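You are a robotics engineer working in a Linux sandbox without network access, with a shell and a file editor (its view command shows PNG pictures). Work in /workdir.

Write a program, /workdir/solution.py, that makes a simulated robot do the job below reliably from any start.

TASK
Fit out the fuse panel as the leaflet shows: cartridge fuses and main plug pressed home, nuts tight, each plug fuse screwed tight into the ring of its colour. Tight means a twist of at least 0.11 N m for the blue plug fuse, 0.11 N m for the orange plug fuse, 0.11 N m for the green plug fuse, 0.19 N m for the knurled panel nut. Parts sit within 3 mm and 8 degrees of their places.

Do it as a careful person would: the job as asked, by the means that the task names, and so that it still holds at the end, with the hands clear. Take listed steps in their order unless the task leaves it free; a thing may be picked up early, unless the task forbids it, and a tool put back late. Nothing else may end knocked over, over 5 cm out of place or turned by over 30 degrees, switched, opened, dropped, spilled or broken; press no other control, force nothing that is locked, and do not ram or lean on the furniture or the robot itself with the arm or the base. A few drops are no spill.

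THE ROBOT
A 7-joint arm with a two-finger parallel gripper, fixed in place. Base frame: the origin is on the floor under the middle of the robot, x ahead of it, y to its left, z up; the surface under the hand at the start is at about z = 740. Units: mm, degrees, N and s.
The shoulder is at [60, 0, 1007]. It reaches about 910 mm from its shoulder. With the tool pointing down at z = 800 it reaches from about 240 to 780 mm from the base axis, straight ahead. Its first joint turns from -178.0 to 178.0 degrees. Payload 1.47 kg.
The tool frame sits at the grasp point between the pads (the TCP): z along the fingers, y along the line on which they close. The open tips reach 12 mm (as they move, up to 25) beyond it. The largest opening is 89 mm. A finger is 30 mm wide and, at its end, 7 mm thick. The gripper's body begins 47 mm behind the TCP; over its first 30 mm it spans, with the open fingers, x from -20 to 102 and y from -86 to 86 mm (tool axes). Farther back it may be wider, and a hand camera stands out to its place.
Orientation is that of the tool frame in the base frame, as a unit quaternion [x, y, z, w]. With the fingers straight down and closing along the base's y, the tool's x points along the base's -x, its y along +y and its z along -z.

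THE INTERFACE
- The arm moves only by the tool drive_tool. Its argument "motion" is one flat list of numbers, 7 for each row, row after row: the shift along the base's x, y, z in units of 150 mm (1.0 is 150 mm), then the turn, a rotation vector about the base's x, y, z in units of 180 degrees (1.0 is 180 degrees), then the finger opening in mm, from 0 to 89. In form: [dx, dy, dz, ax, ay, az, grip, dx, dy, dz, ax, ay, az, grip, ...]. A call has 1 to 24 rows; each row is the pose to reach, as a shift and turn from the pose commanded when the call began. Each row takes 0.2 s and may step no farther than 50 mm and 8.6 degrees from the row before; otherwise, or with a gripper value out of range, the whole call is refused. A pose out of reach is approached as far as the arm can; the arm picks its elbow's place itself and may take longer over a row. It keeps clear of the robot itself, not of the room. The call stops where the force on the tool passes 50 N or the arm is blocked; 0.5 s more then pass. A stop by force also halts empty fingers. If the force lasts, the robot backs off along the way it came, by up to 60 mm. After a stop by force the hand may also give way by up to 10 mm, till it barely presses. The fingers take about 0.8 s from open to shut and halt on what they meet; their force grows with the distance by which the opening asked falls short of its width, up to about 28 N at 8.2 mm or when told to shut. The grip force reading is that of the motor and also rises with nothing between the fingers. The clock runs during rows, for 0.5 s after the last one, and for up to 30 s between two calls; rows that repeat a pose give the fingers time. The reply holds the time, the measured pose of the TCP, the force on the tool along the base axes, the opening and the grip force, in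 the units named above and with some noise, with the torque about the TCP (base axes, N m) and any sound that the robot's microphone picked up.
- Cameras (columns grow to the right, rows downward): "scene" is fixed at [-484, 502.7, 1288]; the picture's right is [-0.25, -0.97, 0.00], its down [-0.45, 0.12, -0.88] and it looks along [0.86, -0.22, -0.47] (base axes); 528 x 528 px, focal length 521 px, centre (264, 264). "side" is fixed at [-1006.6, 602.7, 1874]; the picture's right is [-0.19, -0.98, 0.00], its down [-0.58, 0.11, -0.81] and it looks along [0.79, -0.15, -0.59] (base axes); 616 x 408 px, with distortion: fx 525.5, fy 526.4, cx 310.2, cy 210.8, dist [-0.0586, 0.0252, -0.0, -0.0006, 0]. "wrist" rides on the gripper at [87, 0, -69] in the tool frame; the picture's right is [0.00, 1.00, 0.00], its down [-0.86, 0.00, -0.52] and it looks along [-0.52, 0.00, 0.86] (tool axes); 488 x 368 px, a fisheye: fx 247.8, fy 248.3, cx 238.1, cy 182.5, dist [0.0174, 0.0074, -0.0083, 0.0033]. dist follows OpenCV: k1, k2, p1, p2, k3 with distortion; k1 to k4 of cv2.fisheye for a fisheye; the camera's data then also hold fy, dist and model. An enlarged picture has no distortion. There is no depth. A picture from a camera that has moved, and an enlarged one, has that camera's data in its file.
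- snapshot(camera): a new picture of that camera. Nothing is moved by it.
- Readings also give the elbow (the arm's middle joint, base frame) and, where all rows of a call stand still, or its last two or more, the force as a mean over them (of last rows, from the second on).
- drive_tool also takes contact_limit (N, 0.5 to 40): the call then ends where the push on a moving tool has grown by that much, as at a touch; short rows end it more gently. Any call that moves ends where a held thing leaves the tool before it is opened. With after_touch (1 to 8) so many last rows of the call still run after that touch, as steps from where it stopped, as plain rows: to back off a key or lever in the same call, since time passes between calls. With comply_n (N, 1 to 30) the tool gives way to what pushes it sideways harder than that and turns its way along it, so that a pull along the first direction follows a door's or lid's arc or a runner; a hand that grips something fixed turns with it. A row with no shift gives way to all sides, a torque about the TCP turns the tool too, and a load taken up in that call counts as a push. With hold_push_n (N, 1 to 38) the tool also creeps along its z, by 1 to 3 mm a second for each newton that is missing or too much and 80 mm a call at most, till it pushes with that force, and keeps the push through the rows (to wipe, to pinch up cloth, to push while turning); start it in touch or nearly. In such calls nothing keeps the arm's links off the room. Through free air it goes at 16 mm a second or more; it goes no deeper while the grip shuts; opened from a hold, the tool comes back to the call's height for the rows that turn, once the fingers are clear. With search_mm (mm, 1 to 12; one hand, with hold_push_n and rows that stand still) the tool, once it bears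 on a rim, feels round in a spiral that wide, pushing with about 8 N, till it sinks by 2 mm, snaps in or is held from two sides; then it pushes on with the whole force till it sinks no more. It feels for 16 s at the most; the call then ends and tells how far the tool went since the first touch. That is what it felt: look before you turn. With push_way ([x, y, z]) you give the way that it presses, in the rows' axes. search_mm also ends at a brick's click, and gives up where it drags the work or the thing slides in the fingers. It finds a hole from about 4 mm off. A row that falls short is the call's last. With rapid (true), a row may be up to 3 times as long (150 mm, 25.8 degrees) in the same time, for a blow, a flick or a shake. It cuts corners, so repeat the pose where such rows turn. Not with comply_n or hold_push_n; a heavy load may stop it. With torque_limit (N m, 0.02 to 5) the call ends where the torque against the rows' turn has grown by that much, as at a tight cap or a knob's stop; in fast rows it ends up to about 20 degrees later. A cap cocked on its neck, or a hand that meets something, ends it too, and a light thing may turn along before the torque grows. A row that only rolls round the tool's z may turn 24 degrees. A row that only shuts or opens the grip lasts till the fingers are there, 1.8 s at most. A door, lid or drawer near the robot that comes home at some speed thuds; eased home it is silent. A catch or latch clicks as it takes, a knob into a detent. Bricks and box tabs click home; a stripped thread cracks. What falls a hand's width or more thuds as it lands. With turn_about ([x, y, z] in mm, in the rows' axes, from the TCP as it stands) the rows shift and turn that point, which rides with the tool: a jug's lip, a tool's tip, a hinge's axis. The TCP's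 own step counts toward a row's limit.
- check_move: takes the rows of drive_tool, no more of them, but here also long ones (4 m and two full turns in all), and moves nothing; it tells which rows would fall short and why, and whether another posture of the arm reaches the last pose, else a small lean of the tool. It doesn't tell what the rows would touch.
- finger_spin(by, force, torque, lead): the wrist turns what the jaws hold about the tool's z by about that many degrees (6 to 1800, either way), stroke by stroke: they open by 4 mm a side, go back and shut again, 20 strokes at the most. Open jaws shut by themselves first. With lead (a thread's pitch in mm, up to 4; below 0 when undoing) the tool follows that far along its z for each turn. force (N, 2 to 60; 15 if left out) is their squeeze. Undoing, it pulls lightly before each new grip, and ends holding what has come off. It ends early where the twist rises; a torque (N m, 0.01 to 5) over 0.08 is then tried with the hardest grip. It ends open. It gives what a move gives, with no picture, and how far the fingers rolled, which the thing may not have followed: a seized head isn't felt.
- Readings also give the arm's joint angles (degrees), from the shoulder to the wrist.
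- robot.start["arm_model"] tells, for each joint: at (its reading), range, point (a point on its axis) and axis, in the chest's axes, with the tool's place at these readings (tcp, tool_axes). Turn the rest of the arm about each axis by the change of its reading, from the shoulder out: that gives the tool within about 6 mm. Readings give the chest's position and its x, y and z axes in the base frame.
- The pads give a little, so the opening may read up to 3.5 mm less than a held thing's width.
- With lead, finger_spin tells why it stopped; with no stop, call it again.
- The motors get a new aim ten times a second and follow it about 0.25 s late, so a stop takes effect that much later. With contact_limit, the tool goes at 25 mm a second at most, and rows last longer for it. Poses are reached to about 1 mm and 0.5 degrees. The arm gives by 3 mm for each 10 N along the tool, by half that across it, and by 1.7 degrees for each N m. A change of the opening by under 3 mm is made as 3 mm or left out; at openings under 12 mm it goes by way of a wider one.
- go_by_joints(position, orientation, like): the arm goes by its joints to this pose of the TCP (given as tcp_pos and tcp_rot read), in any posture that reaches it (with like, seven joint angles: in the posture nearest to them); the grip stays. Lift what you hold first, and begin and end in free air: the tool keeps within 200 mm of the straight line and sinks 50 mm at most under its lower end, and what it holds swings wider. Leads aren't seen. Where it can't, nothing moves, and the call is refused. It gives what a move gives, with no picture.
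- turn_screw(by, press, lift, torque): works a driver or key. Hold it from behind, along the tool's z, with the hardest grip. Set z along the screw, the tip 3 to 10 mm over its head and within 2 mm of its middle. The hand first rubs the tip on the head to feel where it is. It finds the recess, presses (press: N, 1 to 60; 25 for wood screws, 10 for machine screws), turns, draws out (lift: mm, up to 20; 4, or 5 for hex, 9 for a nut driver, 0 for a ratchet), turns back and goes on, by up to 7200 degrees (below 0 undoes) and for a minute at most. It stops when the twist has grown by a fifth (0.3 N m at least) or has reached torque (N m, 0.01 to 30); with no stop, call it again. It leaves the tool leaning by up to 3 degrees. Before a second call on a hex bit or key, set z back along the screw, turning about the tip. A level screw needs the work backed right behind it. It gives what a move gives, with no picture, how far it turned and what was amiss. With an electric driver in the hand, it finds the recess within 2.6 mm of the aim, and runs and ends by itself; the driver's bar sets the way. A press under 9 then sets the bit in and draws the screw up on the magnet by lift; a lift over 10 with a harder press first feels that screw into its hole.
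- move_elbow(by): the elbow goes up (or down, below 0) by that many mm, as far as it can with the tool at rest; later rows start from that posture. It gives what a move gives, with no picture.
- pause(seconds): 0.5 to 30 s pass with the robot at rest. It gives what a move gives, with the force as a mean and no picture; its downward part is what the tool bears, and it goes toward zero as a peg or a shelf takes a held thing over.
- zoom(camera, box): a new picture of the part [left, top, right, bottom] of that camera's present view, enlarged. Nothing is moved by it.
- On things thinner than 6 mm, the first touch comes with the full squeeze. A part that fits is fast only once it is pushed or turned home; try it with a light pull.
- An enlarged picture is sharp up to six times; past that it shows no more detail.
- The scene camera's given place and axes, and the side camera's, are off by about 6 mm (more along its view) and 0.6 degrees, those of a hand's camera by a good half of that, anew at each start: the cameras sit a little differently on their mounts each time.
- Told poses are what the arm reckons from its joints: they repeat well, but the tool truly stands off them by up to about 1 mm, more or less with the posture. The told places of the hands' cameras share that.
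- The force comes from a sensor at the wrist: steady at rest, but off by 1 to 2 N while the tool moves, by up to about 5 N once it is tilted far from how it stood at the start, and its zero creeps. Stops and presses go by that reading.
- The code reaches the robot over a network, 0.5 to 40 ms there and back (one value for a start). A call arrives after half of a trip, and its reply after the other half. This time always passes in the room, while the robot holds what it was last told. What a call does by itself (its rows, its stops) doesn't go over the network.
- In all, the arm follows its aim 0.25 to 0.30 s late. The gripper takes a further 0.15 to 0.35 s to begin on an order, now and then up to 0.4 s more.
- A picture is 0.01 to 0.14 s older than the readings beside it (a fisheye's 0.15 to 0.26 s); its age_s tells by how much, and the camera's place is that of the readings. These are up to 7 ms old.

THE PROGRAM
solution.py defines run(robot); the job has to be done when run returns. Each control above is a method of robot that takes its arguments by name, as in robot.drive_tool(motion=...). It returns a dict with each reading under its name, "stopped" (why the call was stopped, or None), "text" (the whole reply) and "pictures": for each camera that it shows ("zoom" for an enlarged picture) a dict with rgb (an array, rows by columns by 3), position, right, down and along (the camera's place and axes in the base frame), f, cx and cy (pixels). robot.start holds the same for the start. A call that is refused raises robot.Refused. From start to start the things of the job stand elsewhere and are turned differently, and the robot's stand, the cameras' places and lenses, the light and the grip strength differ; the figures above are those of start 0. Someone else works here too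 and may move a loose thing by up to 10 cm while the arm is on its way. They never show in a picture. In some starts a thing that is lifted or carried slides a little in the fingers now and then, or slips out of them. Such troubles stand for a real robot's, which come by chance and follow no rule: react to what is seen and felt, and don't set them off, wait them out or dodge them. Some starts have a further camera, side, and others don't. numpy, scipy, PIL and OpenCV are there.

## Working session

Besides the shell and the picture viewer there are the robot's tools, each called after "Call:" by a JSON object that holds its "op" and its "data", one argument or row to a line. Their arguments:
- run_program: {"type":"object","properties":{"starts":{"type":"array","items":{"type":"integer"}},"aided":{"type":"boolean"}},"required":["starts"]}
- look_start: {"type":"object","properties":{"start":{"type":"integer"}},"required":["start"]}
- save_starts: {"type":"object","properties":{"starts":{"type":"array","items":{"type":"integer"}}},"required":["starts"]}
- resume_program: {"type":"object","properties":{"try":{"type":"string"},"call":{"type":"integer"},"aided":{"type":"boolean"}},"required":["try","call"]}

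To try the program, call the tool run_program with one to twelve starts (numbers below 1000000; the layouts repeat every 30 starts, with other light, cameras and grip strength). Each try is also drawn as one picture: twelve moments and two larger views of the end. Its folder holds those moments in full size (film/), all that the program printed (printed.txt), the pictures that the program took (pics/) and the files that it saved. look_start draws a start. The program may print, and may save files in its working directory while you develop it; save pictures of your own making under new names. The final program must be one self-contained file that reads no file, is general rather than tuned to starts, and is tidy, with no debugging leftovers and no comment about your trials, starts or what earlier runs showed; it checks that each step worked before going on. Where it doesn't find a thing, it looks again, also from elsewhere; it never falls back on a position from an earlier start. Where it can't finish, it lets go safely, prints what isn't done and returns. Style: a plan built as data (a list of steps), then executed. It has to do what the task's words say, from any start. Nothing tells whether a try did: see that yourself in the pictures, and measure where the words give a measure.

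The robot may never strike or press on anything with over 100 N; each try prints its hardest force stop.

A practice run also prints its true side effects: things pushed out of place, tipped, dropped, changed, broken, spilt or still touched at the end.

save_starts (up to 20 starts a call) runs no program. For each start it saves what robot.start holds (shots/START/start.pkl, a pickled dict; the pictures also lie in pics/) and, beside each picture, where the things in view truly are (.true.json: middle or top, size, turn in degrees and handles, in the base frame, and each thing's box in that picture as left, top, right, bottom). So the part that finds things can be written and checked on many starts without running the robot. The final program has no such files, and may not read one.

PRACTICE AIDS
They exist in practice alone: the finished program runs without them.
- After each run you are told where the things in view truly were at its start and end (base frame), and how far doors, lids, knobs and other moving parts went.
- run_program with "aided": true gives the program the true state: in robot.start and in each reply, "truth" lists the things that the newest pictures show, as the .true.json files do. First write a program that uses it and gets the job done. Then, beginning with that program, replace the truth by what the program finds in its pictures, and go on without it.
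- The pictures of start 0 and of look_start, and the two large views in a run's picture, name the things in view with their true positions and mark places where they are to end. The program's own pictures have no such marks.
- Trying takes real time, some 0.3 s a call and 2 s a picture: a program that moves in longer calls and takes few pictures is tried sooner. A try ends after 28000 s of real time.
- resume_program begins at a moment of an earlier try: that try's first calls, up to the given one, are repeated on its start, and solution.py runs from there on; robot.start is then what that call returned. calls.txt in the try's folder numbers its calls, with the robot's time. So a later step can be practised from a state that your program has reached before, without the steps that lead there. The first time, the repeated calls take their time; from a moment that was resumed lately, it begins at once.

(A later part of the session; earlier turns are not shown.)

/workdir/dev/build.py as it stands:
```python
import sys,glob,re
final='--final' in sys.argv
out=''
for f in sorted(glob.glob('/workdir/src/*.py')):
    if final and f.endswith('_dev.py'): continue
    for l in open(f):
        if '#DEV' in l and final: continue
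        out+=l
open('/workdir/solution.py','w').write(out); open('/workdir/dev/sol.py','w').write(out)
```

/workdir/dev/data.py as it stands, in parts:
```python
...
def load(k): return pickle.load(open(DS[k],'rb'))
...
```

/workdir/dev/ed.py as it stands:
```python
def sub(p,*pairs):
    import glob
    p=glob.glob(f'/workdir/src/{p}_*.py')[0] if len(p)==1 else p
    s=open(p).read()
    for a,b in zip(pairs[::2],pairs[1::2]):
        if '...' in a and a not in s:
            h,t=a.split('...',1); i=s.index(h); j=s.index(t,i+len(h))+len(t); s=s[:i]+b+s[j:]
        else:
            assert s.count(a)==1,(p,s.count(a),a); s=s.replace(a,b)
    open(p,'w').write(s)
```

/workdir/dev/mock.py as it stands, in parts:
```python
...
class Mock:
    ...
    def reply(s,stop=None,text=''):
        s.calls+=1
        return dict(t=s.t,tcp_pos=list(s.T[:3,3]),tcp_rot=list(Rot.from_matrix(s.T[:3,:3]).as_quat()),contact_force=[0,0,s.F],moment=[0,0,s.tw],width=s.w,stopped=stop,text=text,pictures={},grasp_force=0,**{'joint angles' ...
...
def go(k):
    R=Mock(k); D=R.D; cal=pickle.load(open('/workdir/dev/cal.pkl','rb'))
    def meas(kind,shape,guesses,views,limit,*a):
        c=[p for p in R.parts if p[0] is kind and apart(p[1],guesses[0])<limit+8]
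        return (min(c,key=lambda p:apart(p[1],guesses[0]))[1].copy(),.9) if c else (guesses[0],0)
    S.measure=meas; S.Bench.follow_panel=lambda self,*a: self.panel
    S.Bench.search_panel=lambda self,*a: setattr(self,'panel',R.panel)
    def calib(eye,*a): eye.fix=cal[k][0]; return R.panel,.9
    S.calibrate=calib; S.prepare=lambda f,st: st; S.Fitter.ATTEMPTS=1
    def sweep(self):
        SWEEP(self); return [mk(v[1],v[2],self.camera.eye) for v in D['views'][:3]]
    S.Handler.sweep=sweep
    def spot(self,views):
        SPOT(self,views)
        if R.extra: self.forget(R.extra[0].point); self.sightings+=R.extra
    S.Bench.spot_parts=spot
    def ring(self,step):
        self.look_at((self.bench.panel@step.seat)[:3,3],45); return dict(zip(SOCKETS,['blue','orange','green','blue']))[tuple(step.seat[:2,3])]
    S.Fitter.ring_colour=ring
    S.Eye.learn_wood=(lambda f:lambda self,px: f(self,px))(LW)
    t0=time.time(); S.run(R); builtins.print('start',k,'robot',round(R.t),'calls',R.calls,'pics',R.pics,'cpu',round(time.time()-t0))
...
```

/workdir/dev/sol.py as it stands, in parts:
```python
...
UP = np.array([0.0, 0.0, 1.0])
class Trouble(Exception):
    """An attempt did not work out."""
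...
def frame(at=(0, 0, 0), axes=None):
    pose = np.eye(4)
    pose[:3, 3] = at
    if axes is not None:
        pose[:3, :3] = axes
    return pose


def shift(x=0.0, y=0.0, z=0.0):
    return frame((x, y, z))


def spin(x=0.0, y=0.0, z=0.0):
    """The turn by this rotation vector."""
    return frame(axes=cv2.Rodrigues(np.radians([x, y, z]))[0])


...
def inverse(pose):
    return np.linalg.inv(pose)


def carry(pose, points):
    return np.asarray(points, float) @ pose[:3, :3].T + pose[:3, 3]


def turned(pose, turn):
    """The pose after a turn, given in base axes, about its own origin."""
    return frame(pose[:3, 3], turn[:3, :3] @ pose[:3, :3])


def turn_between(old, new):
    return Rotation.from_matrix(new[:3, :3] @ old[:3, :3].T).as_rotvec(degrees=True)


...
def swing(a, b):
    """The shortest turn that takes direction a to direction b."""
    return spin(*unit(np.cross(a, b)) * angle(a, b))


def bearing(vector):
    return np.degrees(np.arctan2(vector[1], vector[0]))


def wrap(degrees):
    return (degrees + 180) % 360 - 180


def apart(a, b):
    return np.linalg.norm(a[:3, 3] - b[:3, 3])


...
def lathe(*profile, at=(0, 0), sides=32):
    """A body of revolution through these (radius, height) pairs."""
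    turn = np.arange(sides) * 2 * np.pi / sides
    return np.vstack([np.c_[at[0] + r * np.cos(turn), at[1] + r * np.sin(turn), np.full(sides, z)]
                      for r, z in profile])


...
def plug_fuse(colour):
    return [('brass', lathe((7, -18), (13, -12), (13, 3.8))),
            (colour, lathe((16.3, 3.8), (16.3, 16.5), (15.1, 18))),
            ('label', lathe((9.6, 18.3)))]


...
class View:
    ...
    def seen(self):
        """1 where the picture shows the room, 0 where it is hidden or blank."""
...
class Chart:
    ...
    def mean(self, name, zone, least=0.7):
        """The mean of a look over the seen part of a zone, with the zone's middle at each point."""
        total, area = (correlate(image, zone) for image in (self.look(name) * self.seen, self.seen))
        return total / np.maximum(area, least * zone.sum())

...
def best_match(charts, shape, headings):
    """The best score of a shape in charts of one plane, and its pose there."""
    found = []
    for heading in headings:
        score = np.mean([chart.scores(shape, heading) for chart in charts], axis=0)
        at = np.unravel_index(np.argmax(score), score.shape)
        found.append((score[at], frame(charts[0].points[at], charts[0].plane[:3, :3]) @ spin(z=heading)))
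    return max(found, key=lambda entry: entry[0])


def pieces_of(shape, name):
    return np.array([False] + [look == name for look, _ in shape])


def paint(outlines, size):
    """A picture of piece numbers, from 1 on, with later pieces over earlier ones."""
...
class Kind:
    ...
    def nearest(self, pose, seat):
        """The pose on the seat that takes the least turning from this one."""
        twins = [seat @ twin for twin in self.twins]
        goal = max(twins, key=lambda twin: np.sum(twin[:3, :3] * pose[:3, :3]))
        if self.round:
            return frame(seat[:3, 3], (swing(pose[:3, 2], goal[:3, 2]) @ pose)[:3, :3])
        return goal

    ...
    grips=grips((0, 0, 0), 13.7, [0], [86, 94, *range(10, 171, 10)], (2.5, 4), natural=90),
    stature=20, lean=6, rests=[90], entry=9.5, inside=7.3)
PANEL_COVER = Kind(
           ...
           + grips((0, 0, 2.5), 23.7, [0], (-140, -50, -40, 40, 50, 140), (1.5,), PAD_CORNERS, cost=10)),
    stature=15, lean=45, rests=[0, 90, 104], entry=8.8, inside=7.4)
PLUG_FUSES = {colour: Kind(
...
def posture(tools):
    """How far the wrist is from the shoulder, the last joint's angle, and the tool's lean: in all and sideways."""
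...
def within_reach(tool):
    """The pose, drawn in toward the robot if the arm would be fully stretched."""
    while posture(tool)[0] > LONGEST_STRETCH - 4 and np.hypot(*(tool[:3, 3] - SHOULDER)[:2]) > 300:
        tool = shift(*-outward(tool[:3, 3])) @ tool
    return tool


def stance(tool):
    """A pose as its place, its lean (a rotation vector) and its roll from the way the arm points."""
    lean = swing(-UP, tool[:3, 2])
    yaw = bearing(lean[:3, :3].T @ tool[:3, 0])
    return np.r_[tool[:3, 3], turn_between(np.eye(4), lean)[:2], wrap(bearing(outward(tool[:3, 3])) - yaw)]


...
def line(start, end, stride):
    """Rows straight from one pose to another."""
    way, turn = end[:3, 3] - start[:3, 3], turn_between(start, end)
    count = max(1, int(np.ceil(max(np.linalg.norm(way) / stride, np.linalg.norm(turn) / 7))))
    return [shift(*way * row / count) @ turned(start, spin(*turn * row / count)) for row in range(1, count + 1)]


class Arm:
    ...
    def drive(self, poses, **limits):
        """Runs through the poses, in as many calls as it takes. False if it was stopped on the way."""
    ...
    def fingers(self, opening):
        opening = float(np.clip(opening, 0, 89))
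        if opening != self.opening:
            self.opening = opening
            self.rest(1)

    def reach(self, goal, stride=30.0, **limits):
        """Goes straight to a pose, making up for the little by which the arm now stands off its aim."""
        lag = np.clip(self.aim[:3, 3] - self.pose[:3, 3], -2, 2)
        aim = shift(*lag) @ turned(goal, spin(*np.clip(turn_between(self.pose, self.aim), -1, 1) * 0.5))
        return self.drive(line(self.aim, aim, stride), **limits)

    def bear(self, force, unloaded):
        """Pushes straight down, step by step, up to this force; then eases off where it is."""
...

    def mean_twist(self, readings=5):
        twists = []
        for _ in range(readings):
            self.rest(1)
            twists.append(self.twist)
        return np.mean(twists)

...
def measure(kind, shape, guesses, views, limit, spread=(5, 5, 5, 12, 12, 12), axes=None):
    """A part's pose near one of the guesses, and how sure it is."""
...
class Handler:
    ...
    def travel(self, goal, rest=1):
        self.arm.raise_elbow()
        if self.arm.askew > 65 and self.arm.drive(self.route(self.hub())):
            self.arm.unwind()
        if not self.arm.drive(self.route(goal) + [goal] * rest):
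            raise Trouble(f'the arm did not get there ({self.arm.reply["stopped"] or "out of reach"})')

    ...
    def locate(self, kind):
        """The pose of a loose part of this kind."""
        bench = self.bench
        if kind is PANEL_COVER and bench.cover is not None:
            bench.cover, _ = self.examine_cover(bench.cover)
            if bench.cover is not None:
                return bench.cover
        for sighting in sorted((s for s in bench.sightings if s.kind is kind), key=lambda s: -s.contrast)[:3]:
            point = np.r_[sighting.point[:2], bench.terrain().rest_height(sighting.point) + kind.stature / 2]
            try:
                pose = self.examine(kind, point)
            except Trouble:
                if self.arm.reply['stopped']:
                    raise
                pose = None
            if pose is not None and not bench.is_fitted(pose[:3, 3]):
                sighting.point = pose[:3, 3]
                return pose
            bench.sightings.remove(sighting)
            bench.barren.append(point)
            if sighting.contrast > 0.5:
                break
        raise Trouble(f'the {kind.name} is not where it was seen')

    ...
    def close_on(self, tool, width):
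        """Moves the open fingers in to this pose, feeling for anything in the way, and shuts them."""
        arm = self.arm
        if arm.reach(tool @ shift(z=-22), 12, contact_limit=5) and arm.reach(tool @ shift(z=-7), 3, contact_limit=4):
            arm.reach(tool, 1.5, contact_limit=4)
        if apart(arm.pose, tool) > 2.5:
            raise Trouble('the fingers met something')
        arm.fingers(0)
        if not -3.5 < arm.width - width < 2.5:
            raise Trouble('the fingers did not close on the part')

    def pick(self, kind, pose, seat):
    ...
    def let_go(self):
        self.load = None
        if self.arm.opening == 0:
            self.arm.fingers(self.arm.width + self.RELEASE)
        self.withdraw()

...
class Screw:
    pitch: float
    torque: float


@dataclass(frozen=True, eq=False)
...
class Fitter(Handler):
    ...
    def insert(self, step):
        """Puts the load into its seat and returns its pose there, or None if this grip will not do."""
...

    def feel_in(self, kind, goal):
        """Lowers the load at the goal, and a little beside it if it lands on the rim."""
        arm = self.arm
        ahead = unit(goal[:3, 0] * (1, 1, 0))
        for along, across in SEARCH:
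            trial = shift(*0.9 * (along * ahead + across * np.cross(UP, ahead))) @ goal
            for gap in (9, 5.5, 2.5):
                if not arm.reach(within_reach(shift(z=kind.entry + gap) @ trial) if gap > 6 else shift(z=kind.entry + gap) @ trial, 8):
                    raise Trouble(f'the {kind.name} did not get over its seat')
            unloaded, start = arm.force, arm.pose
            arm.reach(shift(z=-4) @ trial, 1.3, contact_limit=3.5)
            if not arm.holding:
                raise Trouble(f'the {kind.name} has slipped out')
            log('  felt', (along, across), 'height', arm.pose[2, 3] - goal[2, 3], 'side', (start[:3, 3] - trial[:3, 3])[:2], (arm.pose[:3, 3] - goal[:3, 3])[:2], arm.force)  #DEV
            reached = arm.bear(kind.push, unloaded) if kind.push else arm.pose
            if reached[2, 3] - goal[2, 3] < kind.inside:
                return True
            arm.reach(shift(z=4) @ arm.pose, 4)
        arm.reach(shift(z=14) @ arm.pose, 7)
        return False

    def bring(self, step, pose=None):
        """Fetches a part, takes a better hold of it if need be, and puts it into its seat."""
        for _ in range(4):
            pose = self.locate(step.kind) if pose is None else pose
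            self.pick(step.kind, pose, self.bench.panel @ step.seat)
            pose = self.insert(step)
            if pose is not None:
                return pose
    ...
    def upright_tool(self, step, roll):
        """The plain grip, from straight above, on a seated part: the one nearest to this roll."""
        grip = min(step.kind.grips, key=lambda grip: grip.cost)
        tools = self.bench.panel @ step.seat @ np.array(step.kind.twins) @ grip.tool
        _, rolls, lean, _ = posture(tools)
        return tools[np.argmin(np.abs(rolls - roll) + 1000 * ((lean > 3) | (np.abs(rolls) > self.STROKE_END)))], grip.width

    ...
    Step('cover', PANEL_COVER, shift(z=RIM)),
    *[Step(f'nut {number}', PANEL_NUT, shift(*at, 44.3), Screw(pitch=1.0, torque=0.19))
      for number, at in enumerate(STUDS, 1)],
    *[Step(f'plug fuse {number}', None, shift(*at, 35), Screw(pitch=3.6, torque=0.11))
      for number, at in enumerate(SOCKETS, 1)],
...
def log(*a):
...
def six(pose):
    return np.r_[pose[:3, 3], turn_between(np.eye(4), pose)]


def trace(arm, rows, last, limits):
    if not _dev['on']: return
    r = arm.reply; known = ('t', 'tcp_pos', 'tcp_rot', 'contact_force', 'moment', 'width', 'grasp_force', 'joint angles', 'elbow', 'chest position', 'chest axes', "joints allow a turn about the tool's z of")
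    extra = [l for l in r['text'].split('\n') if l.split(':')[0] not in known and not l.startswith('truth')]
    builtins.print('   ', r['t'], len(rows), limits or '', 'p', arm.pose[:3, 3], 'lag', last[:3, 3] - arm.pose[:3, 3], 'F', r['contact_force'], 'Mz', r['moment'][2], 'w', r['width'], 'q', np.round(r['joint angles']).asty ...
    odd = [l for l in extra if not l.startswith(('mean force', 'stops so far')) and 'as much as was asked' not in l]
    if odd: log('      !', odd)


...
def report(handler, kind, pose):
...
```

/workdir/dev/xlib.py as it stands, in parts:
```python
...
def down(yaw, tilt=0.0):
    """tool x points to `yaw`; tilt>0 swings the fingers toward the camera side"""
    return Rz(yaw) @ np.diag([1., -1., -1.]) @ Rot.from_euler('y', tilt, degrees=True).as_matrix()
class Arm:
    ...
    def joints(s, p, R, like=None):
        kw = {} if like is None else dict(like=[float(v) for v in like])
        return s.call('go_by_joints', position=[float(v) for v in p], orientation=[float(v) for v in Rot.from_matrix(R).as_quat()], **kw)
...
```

```bash
cd /workdir && cat > /tmp/e.py <<'E'
import sys; sys.path.insert(0,'/workdir/dev')
from ed import sub
sub('b',"lathe((7, -18), (13, -12), (13, 3.8))","lathe((4.5, -18), (9.8, -15), (12.9, -12), (12.9, 3.8))")
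sub('d',"entry=9.5, inside=7.3","entry=9.5, inside=7.7","entry=8.8, inside=7.4","entry=8.8, inside=7.5")
sub('g',"""        for pitches, spread in (([0]...        load.held = inverse(arm.pose) @ kind.nearest(expected, pose)
""","""        found = []
        for pitches, spread in (([0], (2, 0.7, 1, 1.5, 4, 2)), (range(-40, 41, 10), (5, 1, 5, 3, 15, 4))):
            guesses = [pivot @ spin(y=pitch) @ inverse(pivot) @ expected for pitch in sorted(pitches, key=abs)]
            pose, quality = measure(kind, kind.shape, guesses, [view], 12, spread, arm.pose)
            log('in hand', kind.name, quality, six(inverse(pivot) @ (kind.nearest(expected, pose)) @ inverse(expected) @ pivot), 'held', (inverse(arm.pose) @ pose)[:3, 3], report(self, kind, pose))  #DEV
            found.append((quality - 0.025 * min(apart(pose, expected), 6), pose))
            if quality > 0.6 and apart(pose, expected) < 2:
                break
        quality, pose = max(found, key=lambda entry: entry[0])
        if quality < 0.2:
            raise Trouble(f'the {kind.name} is not seen in the hand')
        load.held = inverse(arm.pose) @ kind.nearest(expected, pose)
""",
"""        for sighting in sorted((s for s in bench.sightings if s.kind is kind), key=lambda s: -s.contrast)[:3]:
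""","""        sightings = sorted((seen for seen in bench.sightings if seen.kind is kind), key=lambda seen: -seen.contrast)
        for sighting in [seen for seen in sightings[:3] if seen.contrast > 0.4 * sightings[0].contrast]:
""","""            if sighting.contrast > 0.5:
                break
""","")
sub('h',"""    pitch: float
    torque: float
""","""    pitch: float
    torque: float
    lift: float  # how far the open fingers must rise to swing clear of the part's neighbours
""",
"""SEARCH = [(0, 0)...(-1, 1)]


""","",
"""    def feel_in(self, kind, goal):...        return False
""",'''    def feel_in(self, kind, goal):
        """Lowers the load at the goal. If it lands on the rim, tries round the lowest landing so far."""
        arm = self.arm
        grid = spin(z=bearing(goal[:3, 0])) @ np.diag([0.9, 1.0, 1, 1])
        untried = list(carry(grid, [(along, across, 0) for along in range(-6, 7) for across in range(-3, 4)]))
        lowest = np.array([0, 0, np.inf])
        for _ in range(12):
            untried.sort(key=lambda offset: np.hypot(*(offset - lowest)[:2]))
            trial = shift(*untried.pop(0)) @ goal
            over = shift(z=kind.entry + 2.5) @ trial
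            for stop in (within_reach(shift(z=6.5) @ over), shift(z=3) @ over, over):
                if not arm.reach(stop, 8):
                    raise Trouble(f'the {kind.name} did not get over its seat')
            unloaded = arm.force
            start = arm.pose  #DEV
            arm.reach(shift(z=-4) @ trial, 1.3, contact_limit=3.5)
            if not arm.holding:
                raise Trouble(f'the {kind.name} has slipped out')
            log('  felt', (trial - goal)[:2, 3], 'height', arm.pose[2, 3] - goal[2, 3], 'side', (start[:3, 3] - goal[:3, 3])[:2], (arm.pose[:3, 3] - goal[:3, 3])[:2], arm.force)  #DEV
            landing = ((arm.bear(kind.push, unloaded) if kind.push else arm.pose) - goal)[:3, 3]
            if landing[2] < kind.inside:
                return True
            if landing[2] < lowest[2] - 0.4:
                lowest = landing
            arm.reach(shift(z=4) @ arm.pose, 4)
        arm.reach(shift(z=14) @ arm.pose, 7)
        return False
''',
"""    def turn(self, held, degrees, stride...        raise Trouble(f'the {kind.name} does not get tight')
""",'''    def turn(self, axis, degrees, stride, pitch=0.0, **limits):
        """Turns the gripped part clockwise about the upright through `axis`; returns how far the hand went."""
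        arm, before, joint = self.arm, self.arm.pose, self.arm.joints[6]
        start, rows = frame(before[:3, 3], arm.aim[:3, :3]), []
        if stride > 8 and posture(start)[2] < 1.5:
            start = plumb(start)
            rows.append(start)
        else:
            stride = min(stride, 8)
        count = max(1, int(np.ceil(degrees / stride)))
        arm.drive(rows + [axis @ shift(z=-pitch * turn / 360) @ spin(z=-turn) @ inverse(axis) @ start
                          for turn in np.arange(1, count + 1) * degrees / count], **limits)
        rolled = arm.joints[6] - joint
        return rolled + wrap(-turn_between(before, arm.pose)[2] - rolled)

    def turn_back(self, point, width, lift):
        """Opens the fingers and brings them square over the point again, with the wrist turned back."""
        arm = self.arm
        arm.fingers(width + self.RELEASE)
        clear = frame(point + lift * UP, plumb(arm.pose)[:3, :3])
        rows = [clear @ spin(z=-15 * row) for row in range(2 * int((arm.joints[6] + self.STROKE_END + 2) // 30) + 1)]
        if arm.drive(line(arm.aim, clear, 11) + rows):
            arm.reach(shift(z=-lift) @ rows[-1], 3, contact_limit=4)
        if np.linalg.norm(arm.pose[:3, 3] - point) > 2.8:
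            raise Trouble('the fingers met something')

    def tighten(self, axis, torque, zero):
        """Turns on in small steps while the part resists. True once it has borne more than the torque."""
        twists = []
        while len(twists) < 6 or (len(twists) < 34 and max(twists) > 0.08):
            self.turn(axis, 3, 3)
            twists.append(self.arm.twist - zero)
            log('    twist', twists[-1], self.arm.joints[6], self.arm.force, self.arm.pose[2, 3])  #DEV
            if sum(twists[-3:]) / 3 > torque + 0.06 or twists[-1] > torque + 0.17:
                return True
        # Where the pads slip over the corners of the head before that, the peaks tell.
        return np.mean(sorted(twists)[-3:]) > torque + 0.03

    def screw(self, step, pose):
        """Turns a part down its thread, stroke by stroke, until it is tight."""
        arm, kind, thread = self.arm, step.kind, step.fasten
        axis = self.bench.panel @ step.seat
        tool, width = self.upright_tool(step, -self.STROKE_END)
        left = pose[2, 3] - axis[2, 3]
        if self.load and posture(arm.pose)[2] < 7 and apart(arm.pose, shift(z=left) @ tool) < 3:
            self.load = None
        else:
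            if self.load:
                self.let_go()
            arm.fingers(width + self.RELEASE)
            self.travel(within_reach(shift(z=left + 35) @ tool), rest=0)
            self.close_on(shift(z=left) @ tool, width)
        for _ in range(20):
            room, free = self.STROKE_END - arm.joints[6], (left - 1.5) / thread.pitch * 360
            degrees, stride = (min(room, free), 16) if free > 20 else (room, 7)
            went = self.turn(axis, degrees, stride, thread.pitch, torque_limit=0.1)
            left -= went * thread.pitch / 360
            log('  stroke', went, 'left', left, 'z', arm.pose[2, 3], 'off', (arm.pose - axis)[:2, 3], arm.force, 'twist', arm.twist, arm.width, arm.reply['grasp_force'], arm.reply['stopped'])  #DEV
            snug = bool(arm.reply['stopped']) or arm.twist > 0.14
            if left < -3.5 or not (snug or went > degrees - 20):
                break
            if snug or degrees > room - 30:
                self.turn_back(tool[:3, 3] + max(left, -1) * UP, width, thread.lift)
                zero = arm.mean_twist() if snug else 0
                self.shut_on(width)
                if snug and self.tighten(axis, thread.torque, zero):
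                    self.let_go()
                    return
        raise Trouble(f'the {kind.name} does not get tight')
''',
"Screw(pitch=1.0, torque=0.19)","Screw(pitch=1.0, torque=0.19, lift=0)","Screw(pitch=3.6, torque=0.11)","Screw(pitch=3.6, torque=0.11, lift=19)")
sub('g',"""        arm.fingers(0)
        if not -3.5 < arm.width - width < 2.5:
            raise Trouble('the fingers did not close on the part')
""","""        self.shut_on(width)

    def shut_on(self, width):
        self.arm.fingers(0)
        if not -3.5 < self.arm.width - width < 2.5:
            raise Trouble('the fingers did not close on the part')
""")
sub('e','''def stance(tool):''','''def plumb(tool):
    """The same pose with the fingers straight down."""
    return turned(tool, swing(tool[:3, 2], -UP))


def stance(tool):''',"def mean_twist(self, readings=5):","def mean_twist(self, readings=6):")
sub('z',"and 'as much as was asked' not in l]","and 'as much as was asked' not in l and limits != 'elbow']")
E
python3 /tmp/e.py && python3 dev/build.py && sed -n 1,200p dev/mock.py | cut -c1-220 | head -120; cat dev/allmock.sh
```

```text
# A crude stand-in for the robot: perfect moves, vision replaced by the truth. Only for catching errors in the planners.
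from data import *
from sol import *
import builtins
S._dev['say']='-v' in sys.argv
class Refused(Exception): pass
NAME={'knurled panel nut':PANEL_NUT,'panel cover':PANEL_COVER,'cartridge fuse':CARTRIDGE_FUSE,'main plug':PLUG,**{k.name:k for k in PLUG_FUSES.values()}}
TILT={}
class Mock:
    Refused=Refused
    def __init__(s,k):
        s.D=D=load(k); s.start=D['start']; s.T=toolof(s.start); s.w=88.8; s.t=0; s.j7=s.start['joint angles'][6]; s.held=None; s.tw=0; s.F=0; s.pics=0; s.calls=0
        s.panel=truepose(th(D,'fuse panel')[0],740); s.parts=[]; s.extra=[]
        for t in D['truth']:
            if t['name'] in NAME:
                kind=NAME[t['name']]; P=truepose(t)
                if kind is PANEL_COVER: P[2,3]=740
                elif kind is CARTRIDGE_FUSE: P=P@spin(y=90+t['tilt'])
                else: P=P@spin(x=t['tilt'])
                if kind.name.split()[-1] in TILT:
                    tl,hd=TILT[kind.name.split()[-1]]; P=s.panel@shift(-375,-120)@spin(z=hd)@kind.resting(tl)[0]; s.extra.append(Sighting(kind,P[:3,3],3))
                s.parts.append([kind,P])
        s.mount=inverse(s.T)@View(s.start['pictures']['wrist'],None).told
    def reply(s,stop=None,text=''):
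        s.calls+=1
        return dict(t=s.t,tcp_pos=list(s.T[:3,3]),tcp_rot=list(Rot.from_matrix(s.T[:3,:3]).as_quat()),contact_force=[0,0,s.F],moment=[0,0,s.tw],width=s.w,stopped=stop,text=text,pictures={},grasp_force=0,**{'joint angles'
    def seat(s,P):
        return min(PLAN,key=lambda st:np.linalg.norm((s.panel@st.seat)[:2,3]-P[:2,3]))
    def drive_tool(s,motion,contact_limit=None,torque_limit=None):
        rows=np.array(motion).reshape(-1,7); assert len(rows)<=24; T0=last=s.T; txt=''; s.t+=.5; stop=None; s.tw=0
        for r in rows:
            T=shift(*r[:3]*150)@turned(T0,spin(*r[3:6]*180)); tb=turn_between(last,T); roll=np.linalg.norm(np.cross(tb,last[:3,2]))<.5 and apart(T,last)<1
            if apart(T,last)>50 or np.linalg.norm(tb)>(24.01 if roll else 8.6): raise Refused(f'row {apart(T,last)} {tb}')
            s.t+=max(.2,apart(T,last)/25 if contact_limit else 0); last=T
            if posture(T)[0]>649: builtins.print('OUT OF REACH',posture(T)[0]); return s.reply(None,'out of reach')
            s.j7+=wrap(posture(T)[1]-s.j7)
            if abs(s.j7)>175: builtins.print('J7',s.j7)
            if r[6]==0 and not s.held and s.w>0:
                p=min(s.parts,key=lambda p:np.linalg.norm(p[1][:3,3]-carry(T,(0,0,22)))); s.t+=1
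                if np.linalg.norm(p[1][:3,3]-carry(T,(0,0,22)))<20:
                    s.held=(p,inverse(T)@p[1]); s.w=min(p[0].grips,key=lambda g:abs(g.width-s.w+10)).width
                else: s.w=0
            elif r[6]>0: s.held=None; s.t+=(s.w!=r[6]); s.w=r[6]
            s.F=0
            if s.held:
                p,h=s.held; P=T@h; st=s.seat(P); Z=s.panel@st.seat
                if np.hypot(*(P-Z)[:2,3])<3:
                    rest=Z[2,3]+{'nut':5.7,'cov':0,'car':4,'mai':8}.get(p[0].name[:3],5)
                    if contact_limit and P[2,3]<rest: T=shift(z=rest-P[2,3])@T; stop='touch'
                    if p[0] is PLUG and P[2,3]<rest+1: s.F=12
                    if isinstance(st.fasten,Screw) and P[2,3]<Z[2,3]: s.tw=.02*(Z[2,3]-P[2,3])/st.fasten.pitch*360+.3*(len(rows)==1 and Z[2,3]-P[2,3]>.01); stop='torque' if torque_limit and s.tw>.1 else None
                low=carry(T@h,p[0].points)[:,2].min()
                if low<739.9: T=shift(z=740-low)@T; stop='touch' if contact_limit else None
                p[1]=T@h
            elif s.w==0:
                p=min(s.parts,key=lambda p:np.linalg.norm(p[1][:3,3]-carry(T,(0,0,32)))); Z=s.panel@s.seat(p[1]).seat
                if apart(Z,p[1])<10:
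                    top=carry(Z,p[0].points)[:,2].max()+tip_reach(0)
                    if T[2,3]<top: T=shift(z=top-T[2,3])@T; s.F=40; p[1][2,3]=Z[2,3]; txt='heard: snap'; stop='touch' if contact_limit else None
            s.T=T
            if stop: break
        return s.reply(stop,txt)
    def pic(s,name):
        s.pics+=1; C=s.T@s.mount
        return dict(pictures={name:{**s.start['pictures']['wrist'],'position':C[:3,3],'right':C[:3,0],'down':C[:3,1],'along':C[:3,2]}})
    def snapshot(s,camera): return s.pic('wrist')
    def zoom(s,camera,box): return s.pic('zoom')
def go(k):
    R=Mock(k); D=R.D; cal=pickle.load(open('/workdir/dev/cal.pkl','rb'))
    def meas(kind,shape,guesses,views,limit,*a):
        c=[p for p in R.parts if p[0] is kind and apart(p[1],guesses[0])<limit+8]
        return (min(c,key=lambda p:apart(p[1],guesses[0]))[1].copy(),.9) if c else (guesses[0],0)
    S.measure=meas; S.Bench.follow_panel=lambda self,*a: self.panel
    S.Bench.search_panel=lambda self,*a: setattr(self,'panel',R.panel)
    def calib(eye,*a): eye.fix=cal[k][0]; return R.panel,.9
    S.calibrate=calib; S.prepare=lambda f,st: st; S.Fitter.ATTEMPTS=1
    def sweep(self):
        SWEEP(self); return [mk(v[1],v[2],self.camera.eye) for v in D['views'][:3]]
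    S.Handler.sweep=sweep
    def spot(self,views):
        SPOT(self,views)
        if R.extra: self.forget(R.extra[0].point); self.sightings+=R.extra
    S.Bench.spot_parts=spot
    def ring(self,step):
        self.look_at((self.bench.panel@step.seat)[:3,3],45); return dict(zip(SOCKETS,['blue','orange','green','blue']))[tuple(step.seat[:2,3])]
    S.Fitter.ring_colour=ring
    S.Eye.learn_wood=(lambda f:lambda self,px: f(self,px))(LW)
    t0=time.time(); S.run(R); builtins.print('start',k,'robot',round(R.t),'calls',R.calls,'pics',R.pics,'cpu',round(time.time()-t0))
SPOT=S.Bench.spot_parts; SWEEP=S.Handler.sweep; LW=S.Eye.learn_wood
if __name__=='__main__':
    for k in sys.argv[1:]:
        if k!='-v': go(int(k))
cd /workdir; python3 dev/build.py; cd dev; (timeout 570 python3 mock.py 0 1 2 4 6 7 8 9 -v > /tmp/m1.txt 2>&1 &  timeout 570 python3 mock.py 10 11 12 13 14 15 16 17 -v > /tmp/m2.txt 2>&1; wait); cat /tmp/m1.txt /tmp/m2.txt | grep -e '^start' -e '^set down' -e '^OUT' -e Error -e '^[a-z ]*[0-9]*: the' -e ': no ' -e 'while' -e File -e 'width 42' | cut -c1-170
```

```bash
cd /workdir/dev && timeout 500 python3 mock.py 0 7 -v 2>&1 | grep -e '^start' -e Error -e File -e ': the' -e refused -e J7 -e OUT | head
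```

```text
start 0 robot 880 calls 459 pics 92 cpu 23
start 7 robot 944 calls 491 pics 100 cpu 24
```

Call:
{"op": "run_program", "data": {
  "starts": [2,3,4,5,8,11,12,13],
  "aided": true
}}

```text
start 2: the program ran to its end; ended at 1297 s after 886 calls; force stops 0; side effects: none; picture: runs/014_start2/film.png
truly, at the start (base frame, mm): panel cover middle [378.0, 267.0, 751.0], turned -38.0 degrees; cartridge fuse middle [248.0, 489.0, 761.0], turned -45.0 degrees; cartridge fuse middle [282.0, 523.0, 761.0], turned -45.0 degrees; knurled panel nut middle [189.0, 362.0, 747.0], turned 38.0 degrees; knurled panel nut middle [169.0, 566.0, 747.0], turned -173.0 degrees; blue plug fuse middle [701.0, 87.0, 758.0], turned -140.0 degrees; orange plug fuse middle [751.0, 128.0, 758.0], turned -14.0 degrees; green plug fuse middle [567.0, 78.0, 758.0], turned -114.0 degrees; blue plug fuse middle [712.0, 227.0, 758.0], turned -20.0 degrees; main plug middle [485.0, 610.0, 762.0], turned -119.0 degrees; drilled fuse block middle [622.0, 156.0, 751.0], turned -45.0 degrees
truly, at the end (base frame, mm): panel cover middle [499.0, 385.0, 785.0], turned -45.0 degrees; cartridge fuse middle [449.0, 472.0, 763.0], turned -45.0 degrees; cartridge fuse middle [412.0, 435.0, 763.0], turned 135.0 degrees; knurled panel nut middle [401.0, 482.0, 784.0], turned 129.0 degrees; knurled panel nut middle [595.0, 288.0, 784.0], turned 177.0 degrees; blue plug fuse middle [546.0, 383.0, 775.0], turned 95.0 degrees; orange plug fuse middle [585.0, 344.0, 775.0], turned -160.0 degrees; green plug fuse middle [500.0, 338.0, 775.0], turned -120.0 degrees; blue plug fuse middle [539.0, 299.0, 775.0], turned -53.0 degrees; main plug middle [467.0, 417.0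, 785.0], turned 135.0 degrees; fuse panel middle [498.0, 385.0, 763.0], turned -45.0 degrees; fuse parts board middle [270.0, 510.0, 752.0], turned -45.0 degrees; drilled fuse block middle [622.0, 156.0, 751.0], turned -45.0 degrees; fuse panel leaflet middle [741.0, 478.0, 873.0], turned -57.0 degrees
truly, parts that move: green mailer right inner wall turns from 90 (shut) to 0 (open) degrees: -0 at the start, -0 to -0 on the way, -0 at the end; green mailer right wall top turns from 90 (shut) to 0 (open) degrees: -0 at the start, -0 to -0 on the way, -0 at the end; green mailer right outer wall turns from 90 (shut) to 0 (open) degrees: -0 at the start, -0 to -0 on the way, -0 at the end; green mailer right front ear turns from 90 (shut) to 0 (open) degrees: -0 at the start, -0 to -0 on the way, -0 at the end; green mailer right back ear turns from 90 (shut) to 0 (open) degrees: 0 at the start, 0 to 0 on the way, 0 at the end
done: cartridge fuse 1
done: cartridge fuse 2
done: cover
done: nut 1
done: nut 2
done: plug fuse 1
done: plug fuse 2
done: plug fuse 3
done: plug fuse 4
main plug: the main plug is not pressed home
done: main plug

start 3: the program ran to its end; ended at 1289 s after 945 calls; force stops 0; side effects: none; picture: runs/014_start3/film.png
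truly, at the start (base frame, mm): panel cover middle [379.0, 184.0, 751.0], turned -45.0 degrees; cartridge fuse middle [242.0, 435.0, 761.0], turned -45.0 degrees; cartridge fuse middle [276.0, 469.0, 761.0], turned -45.0 degrees; knurled panel nut middle [339.0, 618.0, 747.0], turned 3.0 degrees; knurled panel nut middle [193.0, 285.0, 747.0], turned -112.0 degrees; blue plug fuse middle [663.0, -14.0, 758.0], turned 12.0 degrees; orange plug fuse middle [748.0, 137.0, 758.0], turned 97.0 degrees; green plug fuse middle [594.0, -37.0, 758.0], turned 38.0 degrees; blue plug fuse middle [700.0, 181.0, 758.0], turned -36.0 degrees; main plug middle [240.0, 543.0, 762.0], turned 164.0 degrees; fuse parts board middle [263.0, 456.0, 752.0], turned -45.0 degrees
truly, at the end (base frame, mm): panel cover middle [497.0, 315.0, 785.0], turned -45.0 degrees; cartridge fuse middle [411.0, 364.0, 763.0], turned 135.0 degrees; cartridge fuse middle [448.0, 401.0, 763.0], turned -45.0 degrees; knurled panel nut middle [595.0, 217.0, 784.0], turned -16.0 degrees; knurled panel nut middle [401.0, 411.0, 784.0], turned 25.0 degrees; blue plug fuse middle [539.0, 228.0, 775.0], turned -131.0 degrees; orange plug fuse middle [584.0, 273.0, 775.0], turned 72.0 degrees; green plug fuse middle [500.0, 267.0, 775.0], turned -109.0 degrees; blue plug fuse middle [545.0, 312.0, 775.0], turned -28.0 degrees; main plug middle [466.0, 346.0, 785.0], turned 135.0 degrees; fuse panel middle [498.0, 314.0, 763.0], turned -45.0 degrees; fuse parts board middle [263.0, 457.0, 752.0], turned -45.0 degrees; drilled fuse block middle [622.0, 85.0, 751.0], turned -45.0 degrees; fuse panel leaflet middle [670.0, 483.0, 873.0], turned -46.0 degrees
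truly, parts that move: green mailer right inner wall turns from 90 (shut) to 0 (open) degrees: -0 at the start, -0 to -0 on the way, -0 at the end; green mailer right wall top turns from 90 (shut) to 0 (open) degrees: -0 at the start, -0 to -0 on the way, -0 at the end; green mailer right outer wall turns from 90 (shut) to 0 (open) degrees: -0 at the start, -0 to -0 on the way, -0 at the end; green mailer right front ear turns from 90 (shut) to 0 (open) degrees: -0 at the start, -0 to -0 on the way, -0 at the end; green mailer right back ear turns from 90 (shut) to 0 (open) degrees: 0 at the start, 0 to 0 on the way, 0 at the end
done: cartridge fuse 1
done: cartridge fuse 2
cover: the cover did not come up
done: cover
done: nut 1
nut 2: the nut has moved
done: nut 2
done: plug fuse 1
done: plug fuse 2
done: plug fuse 3
done: plug fuse 4
done: main plug

start 4: the program ran to its end; ended at 1179 s after 758 calls; force stops 0; side effects: none; picture: runs/014_start4/film.png
truly, at the start (base frame, mm): panel cover middle [368.0, 256.0, 751.0], turned -45.0 degrees; cartridge fuse middle [242.0, 467.0, 761.0], turned -41.0 degrees; cartridge fuse middle [273.0, 503.0, 761.0], turned -41.0 degrees; knurled panel nut middle [70.0, 532.0, 747.0], turned -42.0 degrees; knurled panel nut middle [198.0, 621.0, 747.0], turned -99.0 degrees; blue plug fuse middle [499.0, 90.0, 758.0], turned -87.0 degrees; orange plug fuse middle [727.0, 106.0, 758.0], turned 19.0 degrees; green plug fuse middle [562.0, 43.0, 758.0], turned -175.0 degrees; blue plug fuse middle [752.0, 213.0, 758.0], turned 71.0 degrees; main plug middle [332.0, 671.0, 762.0], turned -139.0 degrees; drilled fuse block middle [622.0, 156.0, 751.0], turned -45.0 degrees
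truly, at the end (base frame, mm): panel cover middle [499.0, 385.0, 785.0], turned -45.0 degrees; cartridge fuse middle [448.0, 472.0, 763.0], turned -45.0 degrees; cartridge fuse middle [412.0, 435.0, 763.0], turned 135.0 degrees; knurled panel nut middle [402.0, 482.0, 784.0], turned -90.0 degrees; knurled panel nut middle [595.0, 288.0, 784.0], turned -112.0 degrees; blue plug fuse middle [546.0, 383.0, 775.0], turned -39.0 degrees; orange plug fuse middle [584.0, 344.0, 775.0], turned -144.0 degrees; green plug fuse middle [500.0, 337.0, 775.0], turned 37.0 degrees; blue plug fuse middle [539.0, 298.0, 775.0], turned 50.0 degrees; main plug middle [467.0, 417.0, 785.0], turned -45.0 degrees; fuse panel middle [498.0, 385.0, 763.0], turned -45.0 degrees; fuse parts board middle [261.0, 489.0, 752.0], turned -41.0 degrees; drilled fuse block middle [622.0, 156.0, 751.0], turned -45.0 degrees; fuse panel leaflet middle [641.0, 563.0, 873.0], turned -59.0 degrees
truly, parts that move: green mailer right inner wall turns from 90 (shut) to 0 (open) degrees: -0 at the start, -0 to -0 on the way, -0 at the end; green mailer right wall top turns from 90 (shut) to 0 (open) degrees: -0 at the start, -0 to -0 on the way, -0 at the end; green mailer right outer wall turns from 90 (shut) to 0 (open) degrees: -0 at the start, -0 to -0 on the way, -0 at the end; green mailer right front ear turns from 90 (shut) to 0 (open) degrees: -0 at the start, -0 to -0 on the way, -0 at the end; green mailer right back ear turns from 90 (shut) to 0 (open) degrees: 0 at the start, 0 to 0 on the way, 0 at the end; green mailer right lid wing turns from 90 (shut) to 0 (open) degrees: 0 at the start, 0 to 0 on the way, 0 at the end
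done: cartridge fuse 1
done: cartridge fuse 2
cover: the fingers met something
done: cover
done: nut 1
done: nut 2
done: plug fuse 1
done: plug fuse 2
done: plug fuse 3
done: plug fuse 4
done: main plug

start 5: the program ran to its end; ended at 1089 s after 749 calls; force stops 0; side effects: none; picture: runs/014_start5/film.png
truly, at the start (base frame, mm): panel cover middle [342.0, 372.0, 751.0], turned -40.0 degrees; cartridge fuse middle [234.0, 614.0, 761.0], turned -42.0 degrees; cartridge fuse middle [266.0, 650.0, 761.0], turned -42.0 degrees; knurled panel nut middle [141.0, 679.0, 747.0], turned -81.0 degrees; knurled panel nut middle [60.0, 688.0, 747.0], turned -129.0 degrees; blue plug fuse middle [666.0, 365.0, 758.0], turned -21.0 degrees; orange plug fuse middle [562.0, 83.0, 758.0], turned -42.0 degrees; green plug fuse middle [725.0, 326.0, 758.0], turned 178.0 degrees; blue plug fuse middle [526.0, 151.0, 758.0], turned -50.0 degrees; main plug middle [207.0, 526.0, 770.0], turned -56.0 degrees
truly, at the end (base frame, mm): panel cover middle [463.0, 492.0, 785.0], turned -45.0 degrees; cartridge fuse middle [376.0, 541.0, 763.0], turned -45.0 degrees; cartridge fuse middle [413.0, 578.0, 763.0], turned -45.0 degrees; knurled panel nut middle [560.0, 395.0, 784.0], turned -55.0 degrees; knurled panel nut middle [366.0, 588.0, 784.0], turned -88.0 degrees; blue plug fuse middle [504.0, 405.0, 775.0], turned -49.0 degrees; orange plug fuse middle [549.0, 450.0, 775.0], turned 171.0 degrees; green plug fuse middle [465.0, 444.0, 775.0], turned 179.0 degrees; blue plug fuse middle [510.0, 489.0, 775.0], turned -63.0 degrees; main plug middle [431.0, 523.0, 785.0], turned 135.0 degrees; fuse panel middle [463.0, 491.0, 763.0], turned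 -45.0 degrees; fuse parts board middle [254.0, 636.0, 752.0], turned -42.0 degrees; drilled fuse block middle [587.0, 262.0, 751.0], turned -45.0 degrees; fuse panel leaflet middle [686.0, 596.0, 873.0], turned -39.0 degrees
truly, parts that move: green mailer right inner wall turns from 90 (shut) to 0 (open) degrees: -0 at the start, -0 to -0 on the way, -0 at the end; green mailer right wall top turns from 90 (shut) to 0 (open) degrees: -0 at the start, -0 to -0 on the way, -0 at the end; green mailer right outer wall turns from 90 (shut) to 0 (open) degrees: -0 at the start, -0 to -0 on the way, -0 at the end; green mailer right front ear turns from 90 (shut) to 0 (open) degrees: -0 at the start, -0 to -0 on the way, -0 at the end
done: cartridge fuse 1
done: cartridge fuse 2
done: cover
done: nut 1
done: nut 2
done: plug fuse 1
done: plug fuse 2
done: plug fuse 3
done: plug fuse 4
done: main plug

start 8: the program ran to its end; ended at 1095 s after 752 calls; force stops 0; side effects: none; picture: runs/014_start8/film.png
truly, at the start (base frame, mm): panel cover middle [374.0, 258.0, 751.0], turned -42.0 degrees; cartridge fuse middle [238.0, 518.0, 761.0], turned -38.0 degrees; cartridge fuse middle [268.0, 556.0, 761.0], turned -38.0 degrees; knurled panel nut middle [170.0, 389.0, 747.0], turned -148.0 degrees; knurled panel nut middle [283.0, 661.0, 755.0], turned 71.0 degrees; blue plug fuse middle [599.0, 21.0, 758.0], turned -104.0 degrees; orange plug fuse middle [752.0, 129.0, 758.0], turned 51.0 degrees; green plug fuse middle [692.0, 65.0, 758.0], turned -172.0 degrees; blue plug fuse middle [725.0, 204.0, 758.0], turned -79.0 degrees; main plug middle [113.0, 421.0, 762.0], turned 120.0 degrees; fuse panel middle [499.0, 385.0, 763.0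], turned -45.0 degrees; fuse parts board middle [256.0, 541.0, 752.0], turned -38.0 degrees; drilled fuse block middle [622.0, 156.0, 751.0], turned -45.0 degrees
truly, at the end (base frame, mm): panel cover middle [498.0, 386.0, 785.0], turned -45.0 degrees; cartridge fuse middle [412.0, 435.0, 763.0], turned 135.0 degrees; cartridge fuse middle [448.0, 472.0, 763.0], turned -45.0 degrees; knurled panel nut middle [402.0, 482.0, 784.0], turned 24.0 degrees; knurled panel nut middle [595.0, 288.0, 784.0], turned -105.0 degrees; blue plug fuse middle [546.0, 383.0, 775.0], turned 120.0 degrees; orange plug fuse middle [584.0, 344.0, 775.0], turned -107.0 degrees; green plug fuse middle [500.0, 338.0, 775.0], turned 41.0 degrees; blue plug fuse middle [539.0, 299.0, 775.0], turned -69.0 degrees; main plug middle [467.0, 417.0, 785.0], turned -45.0 degrees; fuse panel middle [498.0, 385.0, 763.0], turned -45.0 degrees; fuse parts board middle [257.0, 541.0, 752.0], turned -38.0 degrees; drilled fuse block middle [622.0, 156.0, 751.0], turned -45.0 degrees; fuse panel leaflet middle [690.0, 532.0, 873.0], turned -60.0 degrees
truly, parts that move: green mailer right inner wall turns from 90 (shut) to 0 (open) degrees: -0 at the start, -0 to -0 on the way, -0 at the end; green mailer right wall top turns from 90 (shut) to 0 (open) degrees: -0 at the start, -0 to -0 on the way, -0 at the end; green mailer right outer wall turns from 90 (shut) to 0 (open) degrees: -0 at the start, -0 to -0 on the way, -0 at the end; green mailer right front ear turns from 90 (shut) to 0 (open) degrees: -0 at the start, -0 to -0 on the way, -0 at the end
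done: cartridge fuse 1
done: cartridge fuse 2
done: cover
done: nut 1
done: nut 2
done: plug fuse 1
done: plug fuse 2
done: plug fuse 3
done: plug fuse 4
done: main plug

start 11: the program ran to its end; ended at 1364 s after 1006 calls; force stops 0; side effects: none; picture: runs/014_start11/film.png
truly, at the start (base frame, mm): panel cover middle [404.0, 388.0, 751.0], turned -43.0 degrees; cartridge fuse middle [284.0, 595.0, 761.0], turned -45.0 degrees; cartridge fuse middle [317.0, 629.0, 761.0], turned -45.0 degrees; knurled panel nut middle [208.0, 667.0, 747.0], turned 22.0 degrees; knurled panel nut middle [205.0, 490.0, 747.0], turned -34.0 degrees; blue plug fuse middle [615.0, 254.0, 766.0], turned 80.0 degrees; orange plug fuse middle [514.0, 196.0, 758.0], turned 12.0 degrees; green plug fuse middle [857.0, 320.0, 758.0], turned -160.0 degrees; blue plug fuse middle [587.0, 181.0, 758.0], turned 95.0 degrees; main plug middle [452.0, 699.0, 762.0], turned 178.0 degrees; drilled fuse block middle [659.0, 260.0, 751.0], turned -39.0 degrees
truly, at the end (base frame, mm): panel cover middle [534.0, 492.0, 785.0], turned -45.0 degrees; cartridge fuse middle [484.0, 579.0, 763.0], turned -45.0 degrees; cartridge fuse middle [447.0, 541.0, 763.0], turned -45.0 degrees; knurled panel nut middle [631.0, 394.0, 784.0], turned 100.0 degrees; knurled panel nut middle [437.0, 588.0, 784.0], turned 2.0 degrees; blue plug fuse middle [575.0, 405.0, 775.0], turned 81.0 degrees; orange plug fuse middle [620.0, 450.0, 775.0], turned 18.0 degrees; green plug fuse middle [536.0, 444.0, 775.0], turned 126.0 degrees; blue plug fuse middle [581.0, 489.0, 775.0], turned -11.0 degrees; main plug middle [502.0, 523.0, 785.0], turned 135.0 degrees; fuse panel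 middle [534.0, 491.0, 763.0], turned -45.0 degrees; fuse parts board middle [304.0, 615.0, 752.0], turned -45.0 degrees; drilled fuse block middle [659.0, 260.0, 751.0], turned -39.0 degrees; fuse panel leaflet middle [683.0, 702.0, 873.0], turned -44.0 degrees
truly, parts that move: green mailer right inner wall turns from 90 (shut) to 0 (open) degrees: -0 at the start, -0 to -0 on the way, -0 at the end; green mailer right wall top turns from 90 (shut) to 0 (open) degrees: -0 at the start, -0 to -0 on the way, -0 at the end; green mailer right outer wall turns from 90 (shut) to 0 (open) degrees: -0 at the start, -0 to -0 on the way, -0 at the end; green mailer right back ear turns from 90 (shut) to 0 (open) degrees: 0 at the start, 0 to 0 on the way, 0 at the end; green mailer right front ear turns from 90 (shut) to 0 (open) degrees: -0 at the start, -0 to -0 on the way, -0 at the end
done: cartridge fuse 1
done: cartridge fuse 2
done: cover
done: nut 1
done: nut 2
done: plug fuse 1
done: plug fuse 2
done: plug fuse 3
done: plug fuse 4
done: main plug

start 12: the program ran to its end; ended at 1116 s after 758 calls; force stops 0; side effects: none; picture: runs/014_start12/film.png
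truly, at the start (base frame, mm): panel cover middle [268.0, 293.0, 751.0], turned -45.0 degrees; cartridge fuse middle [105.0, 512.0, 761.0], turned -34.0 degrees; cartridge fuse middle [131.0, 552.0, 761.0], turned -34.0 degrees; knurled panel nut middle [280.0, 583.0, 747.0], turned -40.0 degrees; knurled panel nut middle [35.0, 488.0, 755.0], turned -117.0 degrees; blue plug fuse middle [558.0, 77.0, 758.0], turned 57.0 degrees; orange plug fuse middle [448.0, 88.0, 758.0], turned -117.0 degrees; green plug fuse middle [589.0, 271.0, 758.0], turned -28.0 degrees; blue plug fuse middle [715.0, 222.0, 758.0], turned 29.0 degrees; main plug middle [226.0, 681.0, 762.0], turned -151.0 degrees; fuse parts board middle [121.0, 536.0, 752.0], turned -34.0 degrees
truly, at the end (base frame, mm): panel cover middle [391.0, 420.0, 785.0], turned -45.0 degrees; cartridge fuse middle [304.0, 470.0, 763.0], turned -45.0 degrees; cartridge fuse middle [341.0, 507.0, 763.0], turned -45.0 degrees; knurled panel nut middle [488.0, 323.0, 784.0], turned -1.0 degrees; knurled panel nut middle [294.0, 517.0, 784.0], turned -52.0 degrees; blue plug fuse middle [432.0, 334.0, 775.0], turned -79.0 degrees; orange plug fuse middle [477.0, 379.0, 775.0], turned -118.0 degrees; green plug fuse middle [393.0, 373.0, 775.0], turned -41.0 degrees; blue plug fuse middle [439.0, 418.0, 775.0], turned -108.0 degrees; main plug middle [360.0, 452.0, 785.0], turned 135.0 degrees; fuse panel middle [391.0, 420.0, 763.0], turned -45.0 degrees; fuse parts board middle [121.0, 537.0, 752.0], turned -34.0 degrees; drilled fuse block middle [516.0, 191.0, 751.0], turned -45.0 degrees
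truly, parts that move: green mailer right inner wall turns from 90 (shut) to 0 (open) degrees: -0 at the start, -0 to -0 on the way, -0 at the end; green mailer right wall top turns from 90 (shut) to 0 (open) degrees: -0 at the start, -0 to -0 on the way, -0 at the end; green mailer right outer wall turns from 90 (shut) to 0 (open) degrees: -0 at the start, -0 to -0 on the way, -0 at the end; green mailer right front ear turns from 90 (shut) to 0 (open) degrees: -0 at the start, -0 to -0 on the way, -0 at the end; green mailer right back ear turns from 90 (shut) to 0 (open) degrees: 0 at the start, 0 to 0 on the way, 0 at the end
done: cartridge fuse 1
done: cartridge fuse 2
done: cover
done: nut 1
done: nut 2
done: plug fuse 1
done: plug fuse 2
done: plug fuse 3
done: plug fuse 4
done: main plug

start 13: the program ran to its end; ended at 1235 s after 888 calls; force stops 0; side effects: none; picture: runs/014_start13/film.png
truly, at the start (base frame, mm): panel cover middle [362.0, 287.0, 751.0], turned -46.0 degrees; cartridge fuse middle [235.0, 532.0, 761.0], turned -48.0 degrees; cartridge fuse middle [271.0, 564.0, 761.0], turned -48.0 degrees; knurled panel nut middle [58.0, 499.0, 747.0], turned 180.0 degrees; knurled panel nut middle [71.0, 596.0, 747.0], turned -27.0 degrees; blue plug fuse middle [510.0, 87.0, 758.0], turned -153.0 degrees; orange plug fuse middle [562.0, 56.0, 758.0], turned -159.0 degrees; green plug fuse middle [667.0, 273.0, 758.0], turned 107.0 degrees; blue plug fuse middle [761.0, 231.0, 758.0], turned -56.0 degrees; main plug middle [173.0, 641.0, 762.0], turned 88.0 degrees; fuse panel middle [463.0, 421.0, 763.0], turned -45.0 degrees; drilled fuse block middle [587.0, 191.0, 751.0], turned -45.0 degrees; fuse panel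 leaflet middle [687.0, 515.0, 873.0], turned -48.0 degrees; fuse parts board middle [257.0, 551.0, 752.0], turned -48.0 degrees
truly, at the end (base frame, mm): panel cover middle [463.0, 421.0, 785.0], turned -45.0 degrees; cartridge fuse middle [412.0, 508.0, 763.0], turned -45.0 degrees; cartridge fuse middle [376.0, 470.0, 763.0], turned 135.0 degrees; knurled panel nut middle [366.0, 517.0, 784.0], turned -134.0 degrees; knurled panel nut middle [559.0, 323.0, 784.0], turned -57.0 degrees; blue plug fuse middle [503.0, 334.0, 775.0], turned -126.0 degrees; orange plug fuse middle [549.0, 379.0, 775.0], turned -163.0 degrees; green plug fuse middle [464.0, 373.0, 775.0], turned 80.0 degrees; blue plug fuse middle [510.0, 418.0, 775.0], turned -66.0 degrees; main plug middle [431.0, 452.0, 785.0], turned 135.0 degrees; fuse panel middle [463.0, 420.0, 763.0], turned -45.0 degrees; fuse parts board middle [257.0, 551.0, 752.0], turned -48.0 degrees; drilled fuse block middle [587.0, 191.0, 751.0], turned -45.0 degrees; fuse panel leaflet middle [687.0, 515.0, 873.0], turned -48.0 degrees
truly, parts that move: green mailer right inner wall turns from 90 (shut) to 0 (open) degrees: -0 at the start, -0 to -0 on the way, -0 at the end; green mailer right wall top turns from 90 (shut) to 0 (open) degrees: -0 at the start, -0 to -0 on the way, -0 at the end; green mailer right outer wall turns from 90 (shut) to 0 (open) degrees: -0 at the start, -0 to -0 on the way, -0 at the end; green mailer right front ear turns from 90 (shut) to 0 (open) degrees: -0 at the start, -0 to -0 on the way, -0 at the end; green mailer right back ear turns from 90 (shut) to 0 (open) degrees: 0 at the start, 0 to 0 on the way, 0 at the end
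done: cartridge fuse 1
done: cartridge fuse 2
done: cover
done: nut 1
done: nut 2
done: plug fuse 1
done: plug fuse 2
done: plug fuse 3
done: plug fuse 4
done: main plug
```

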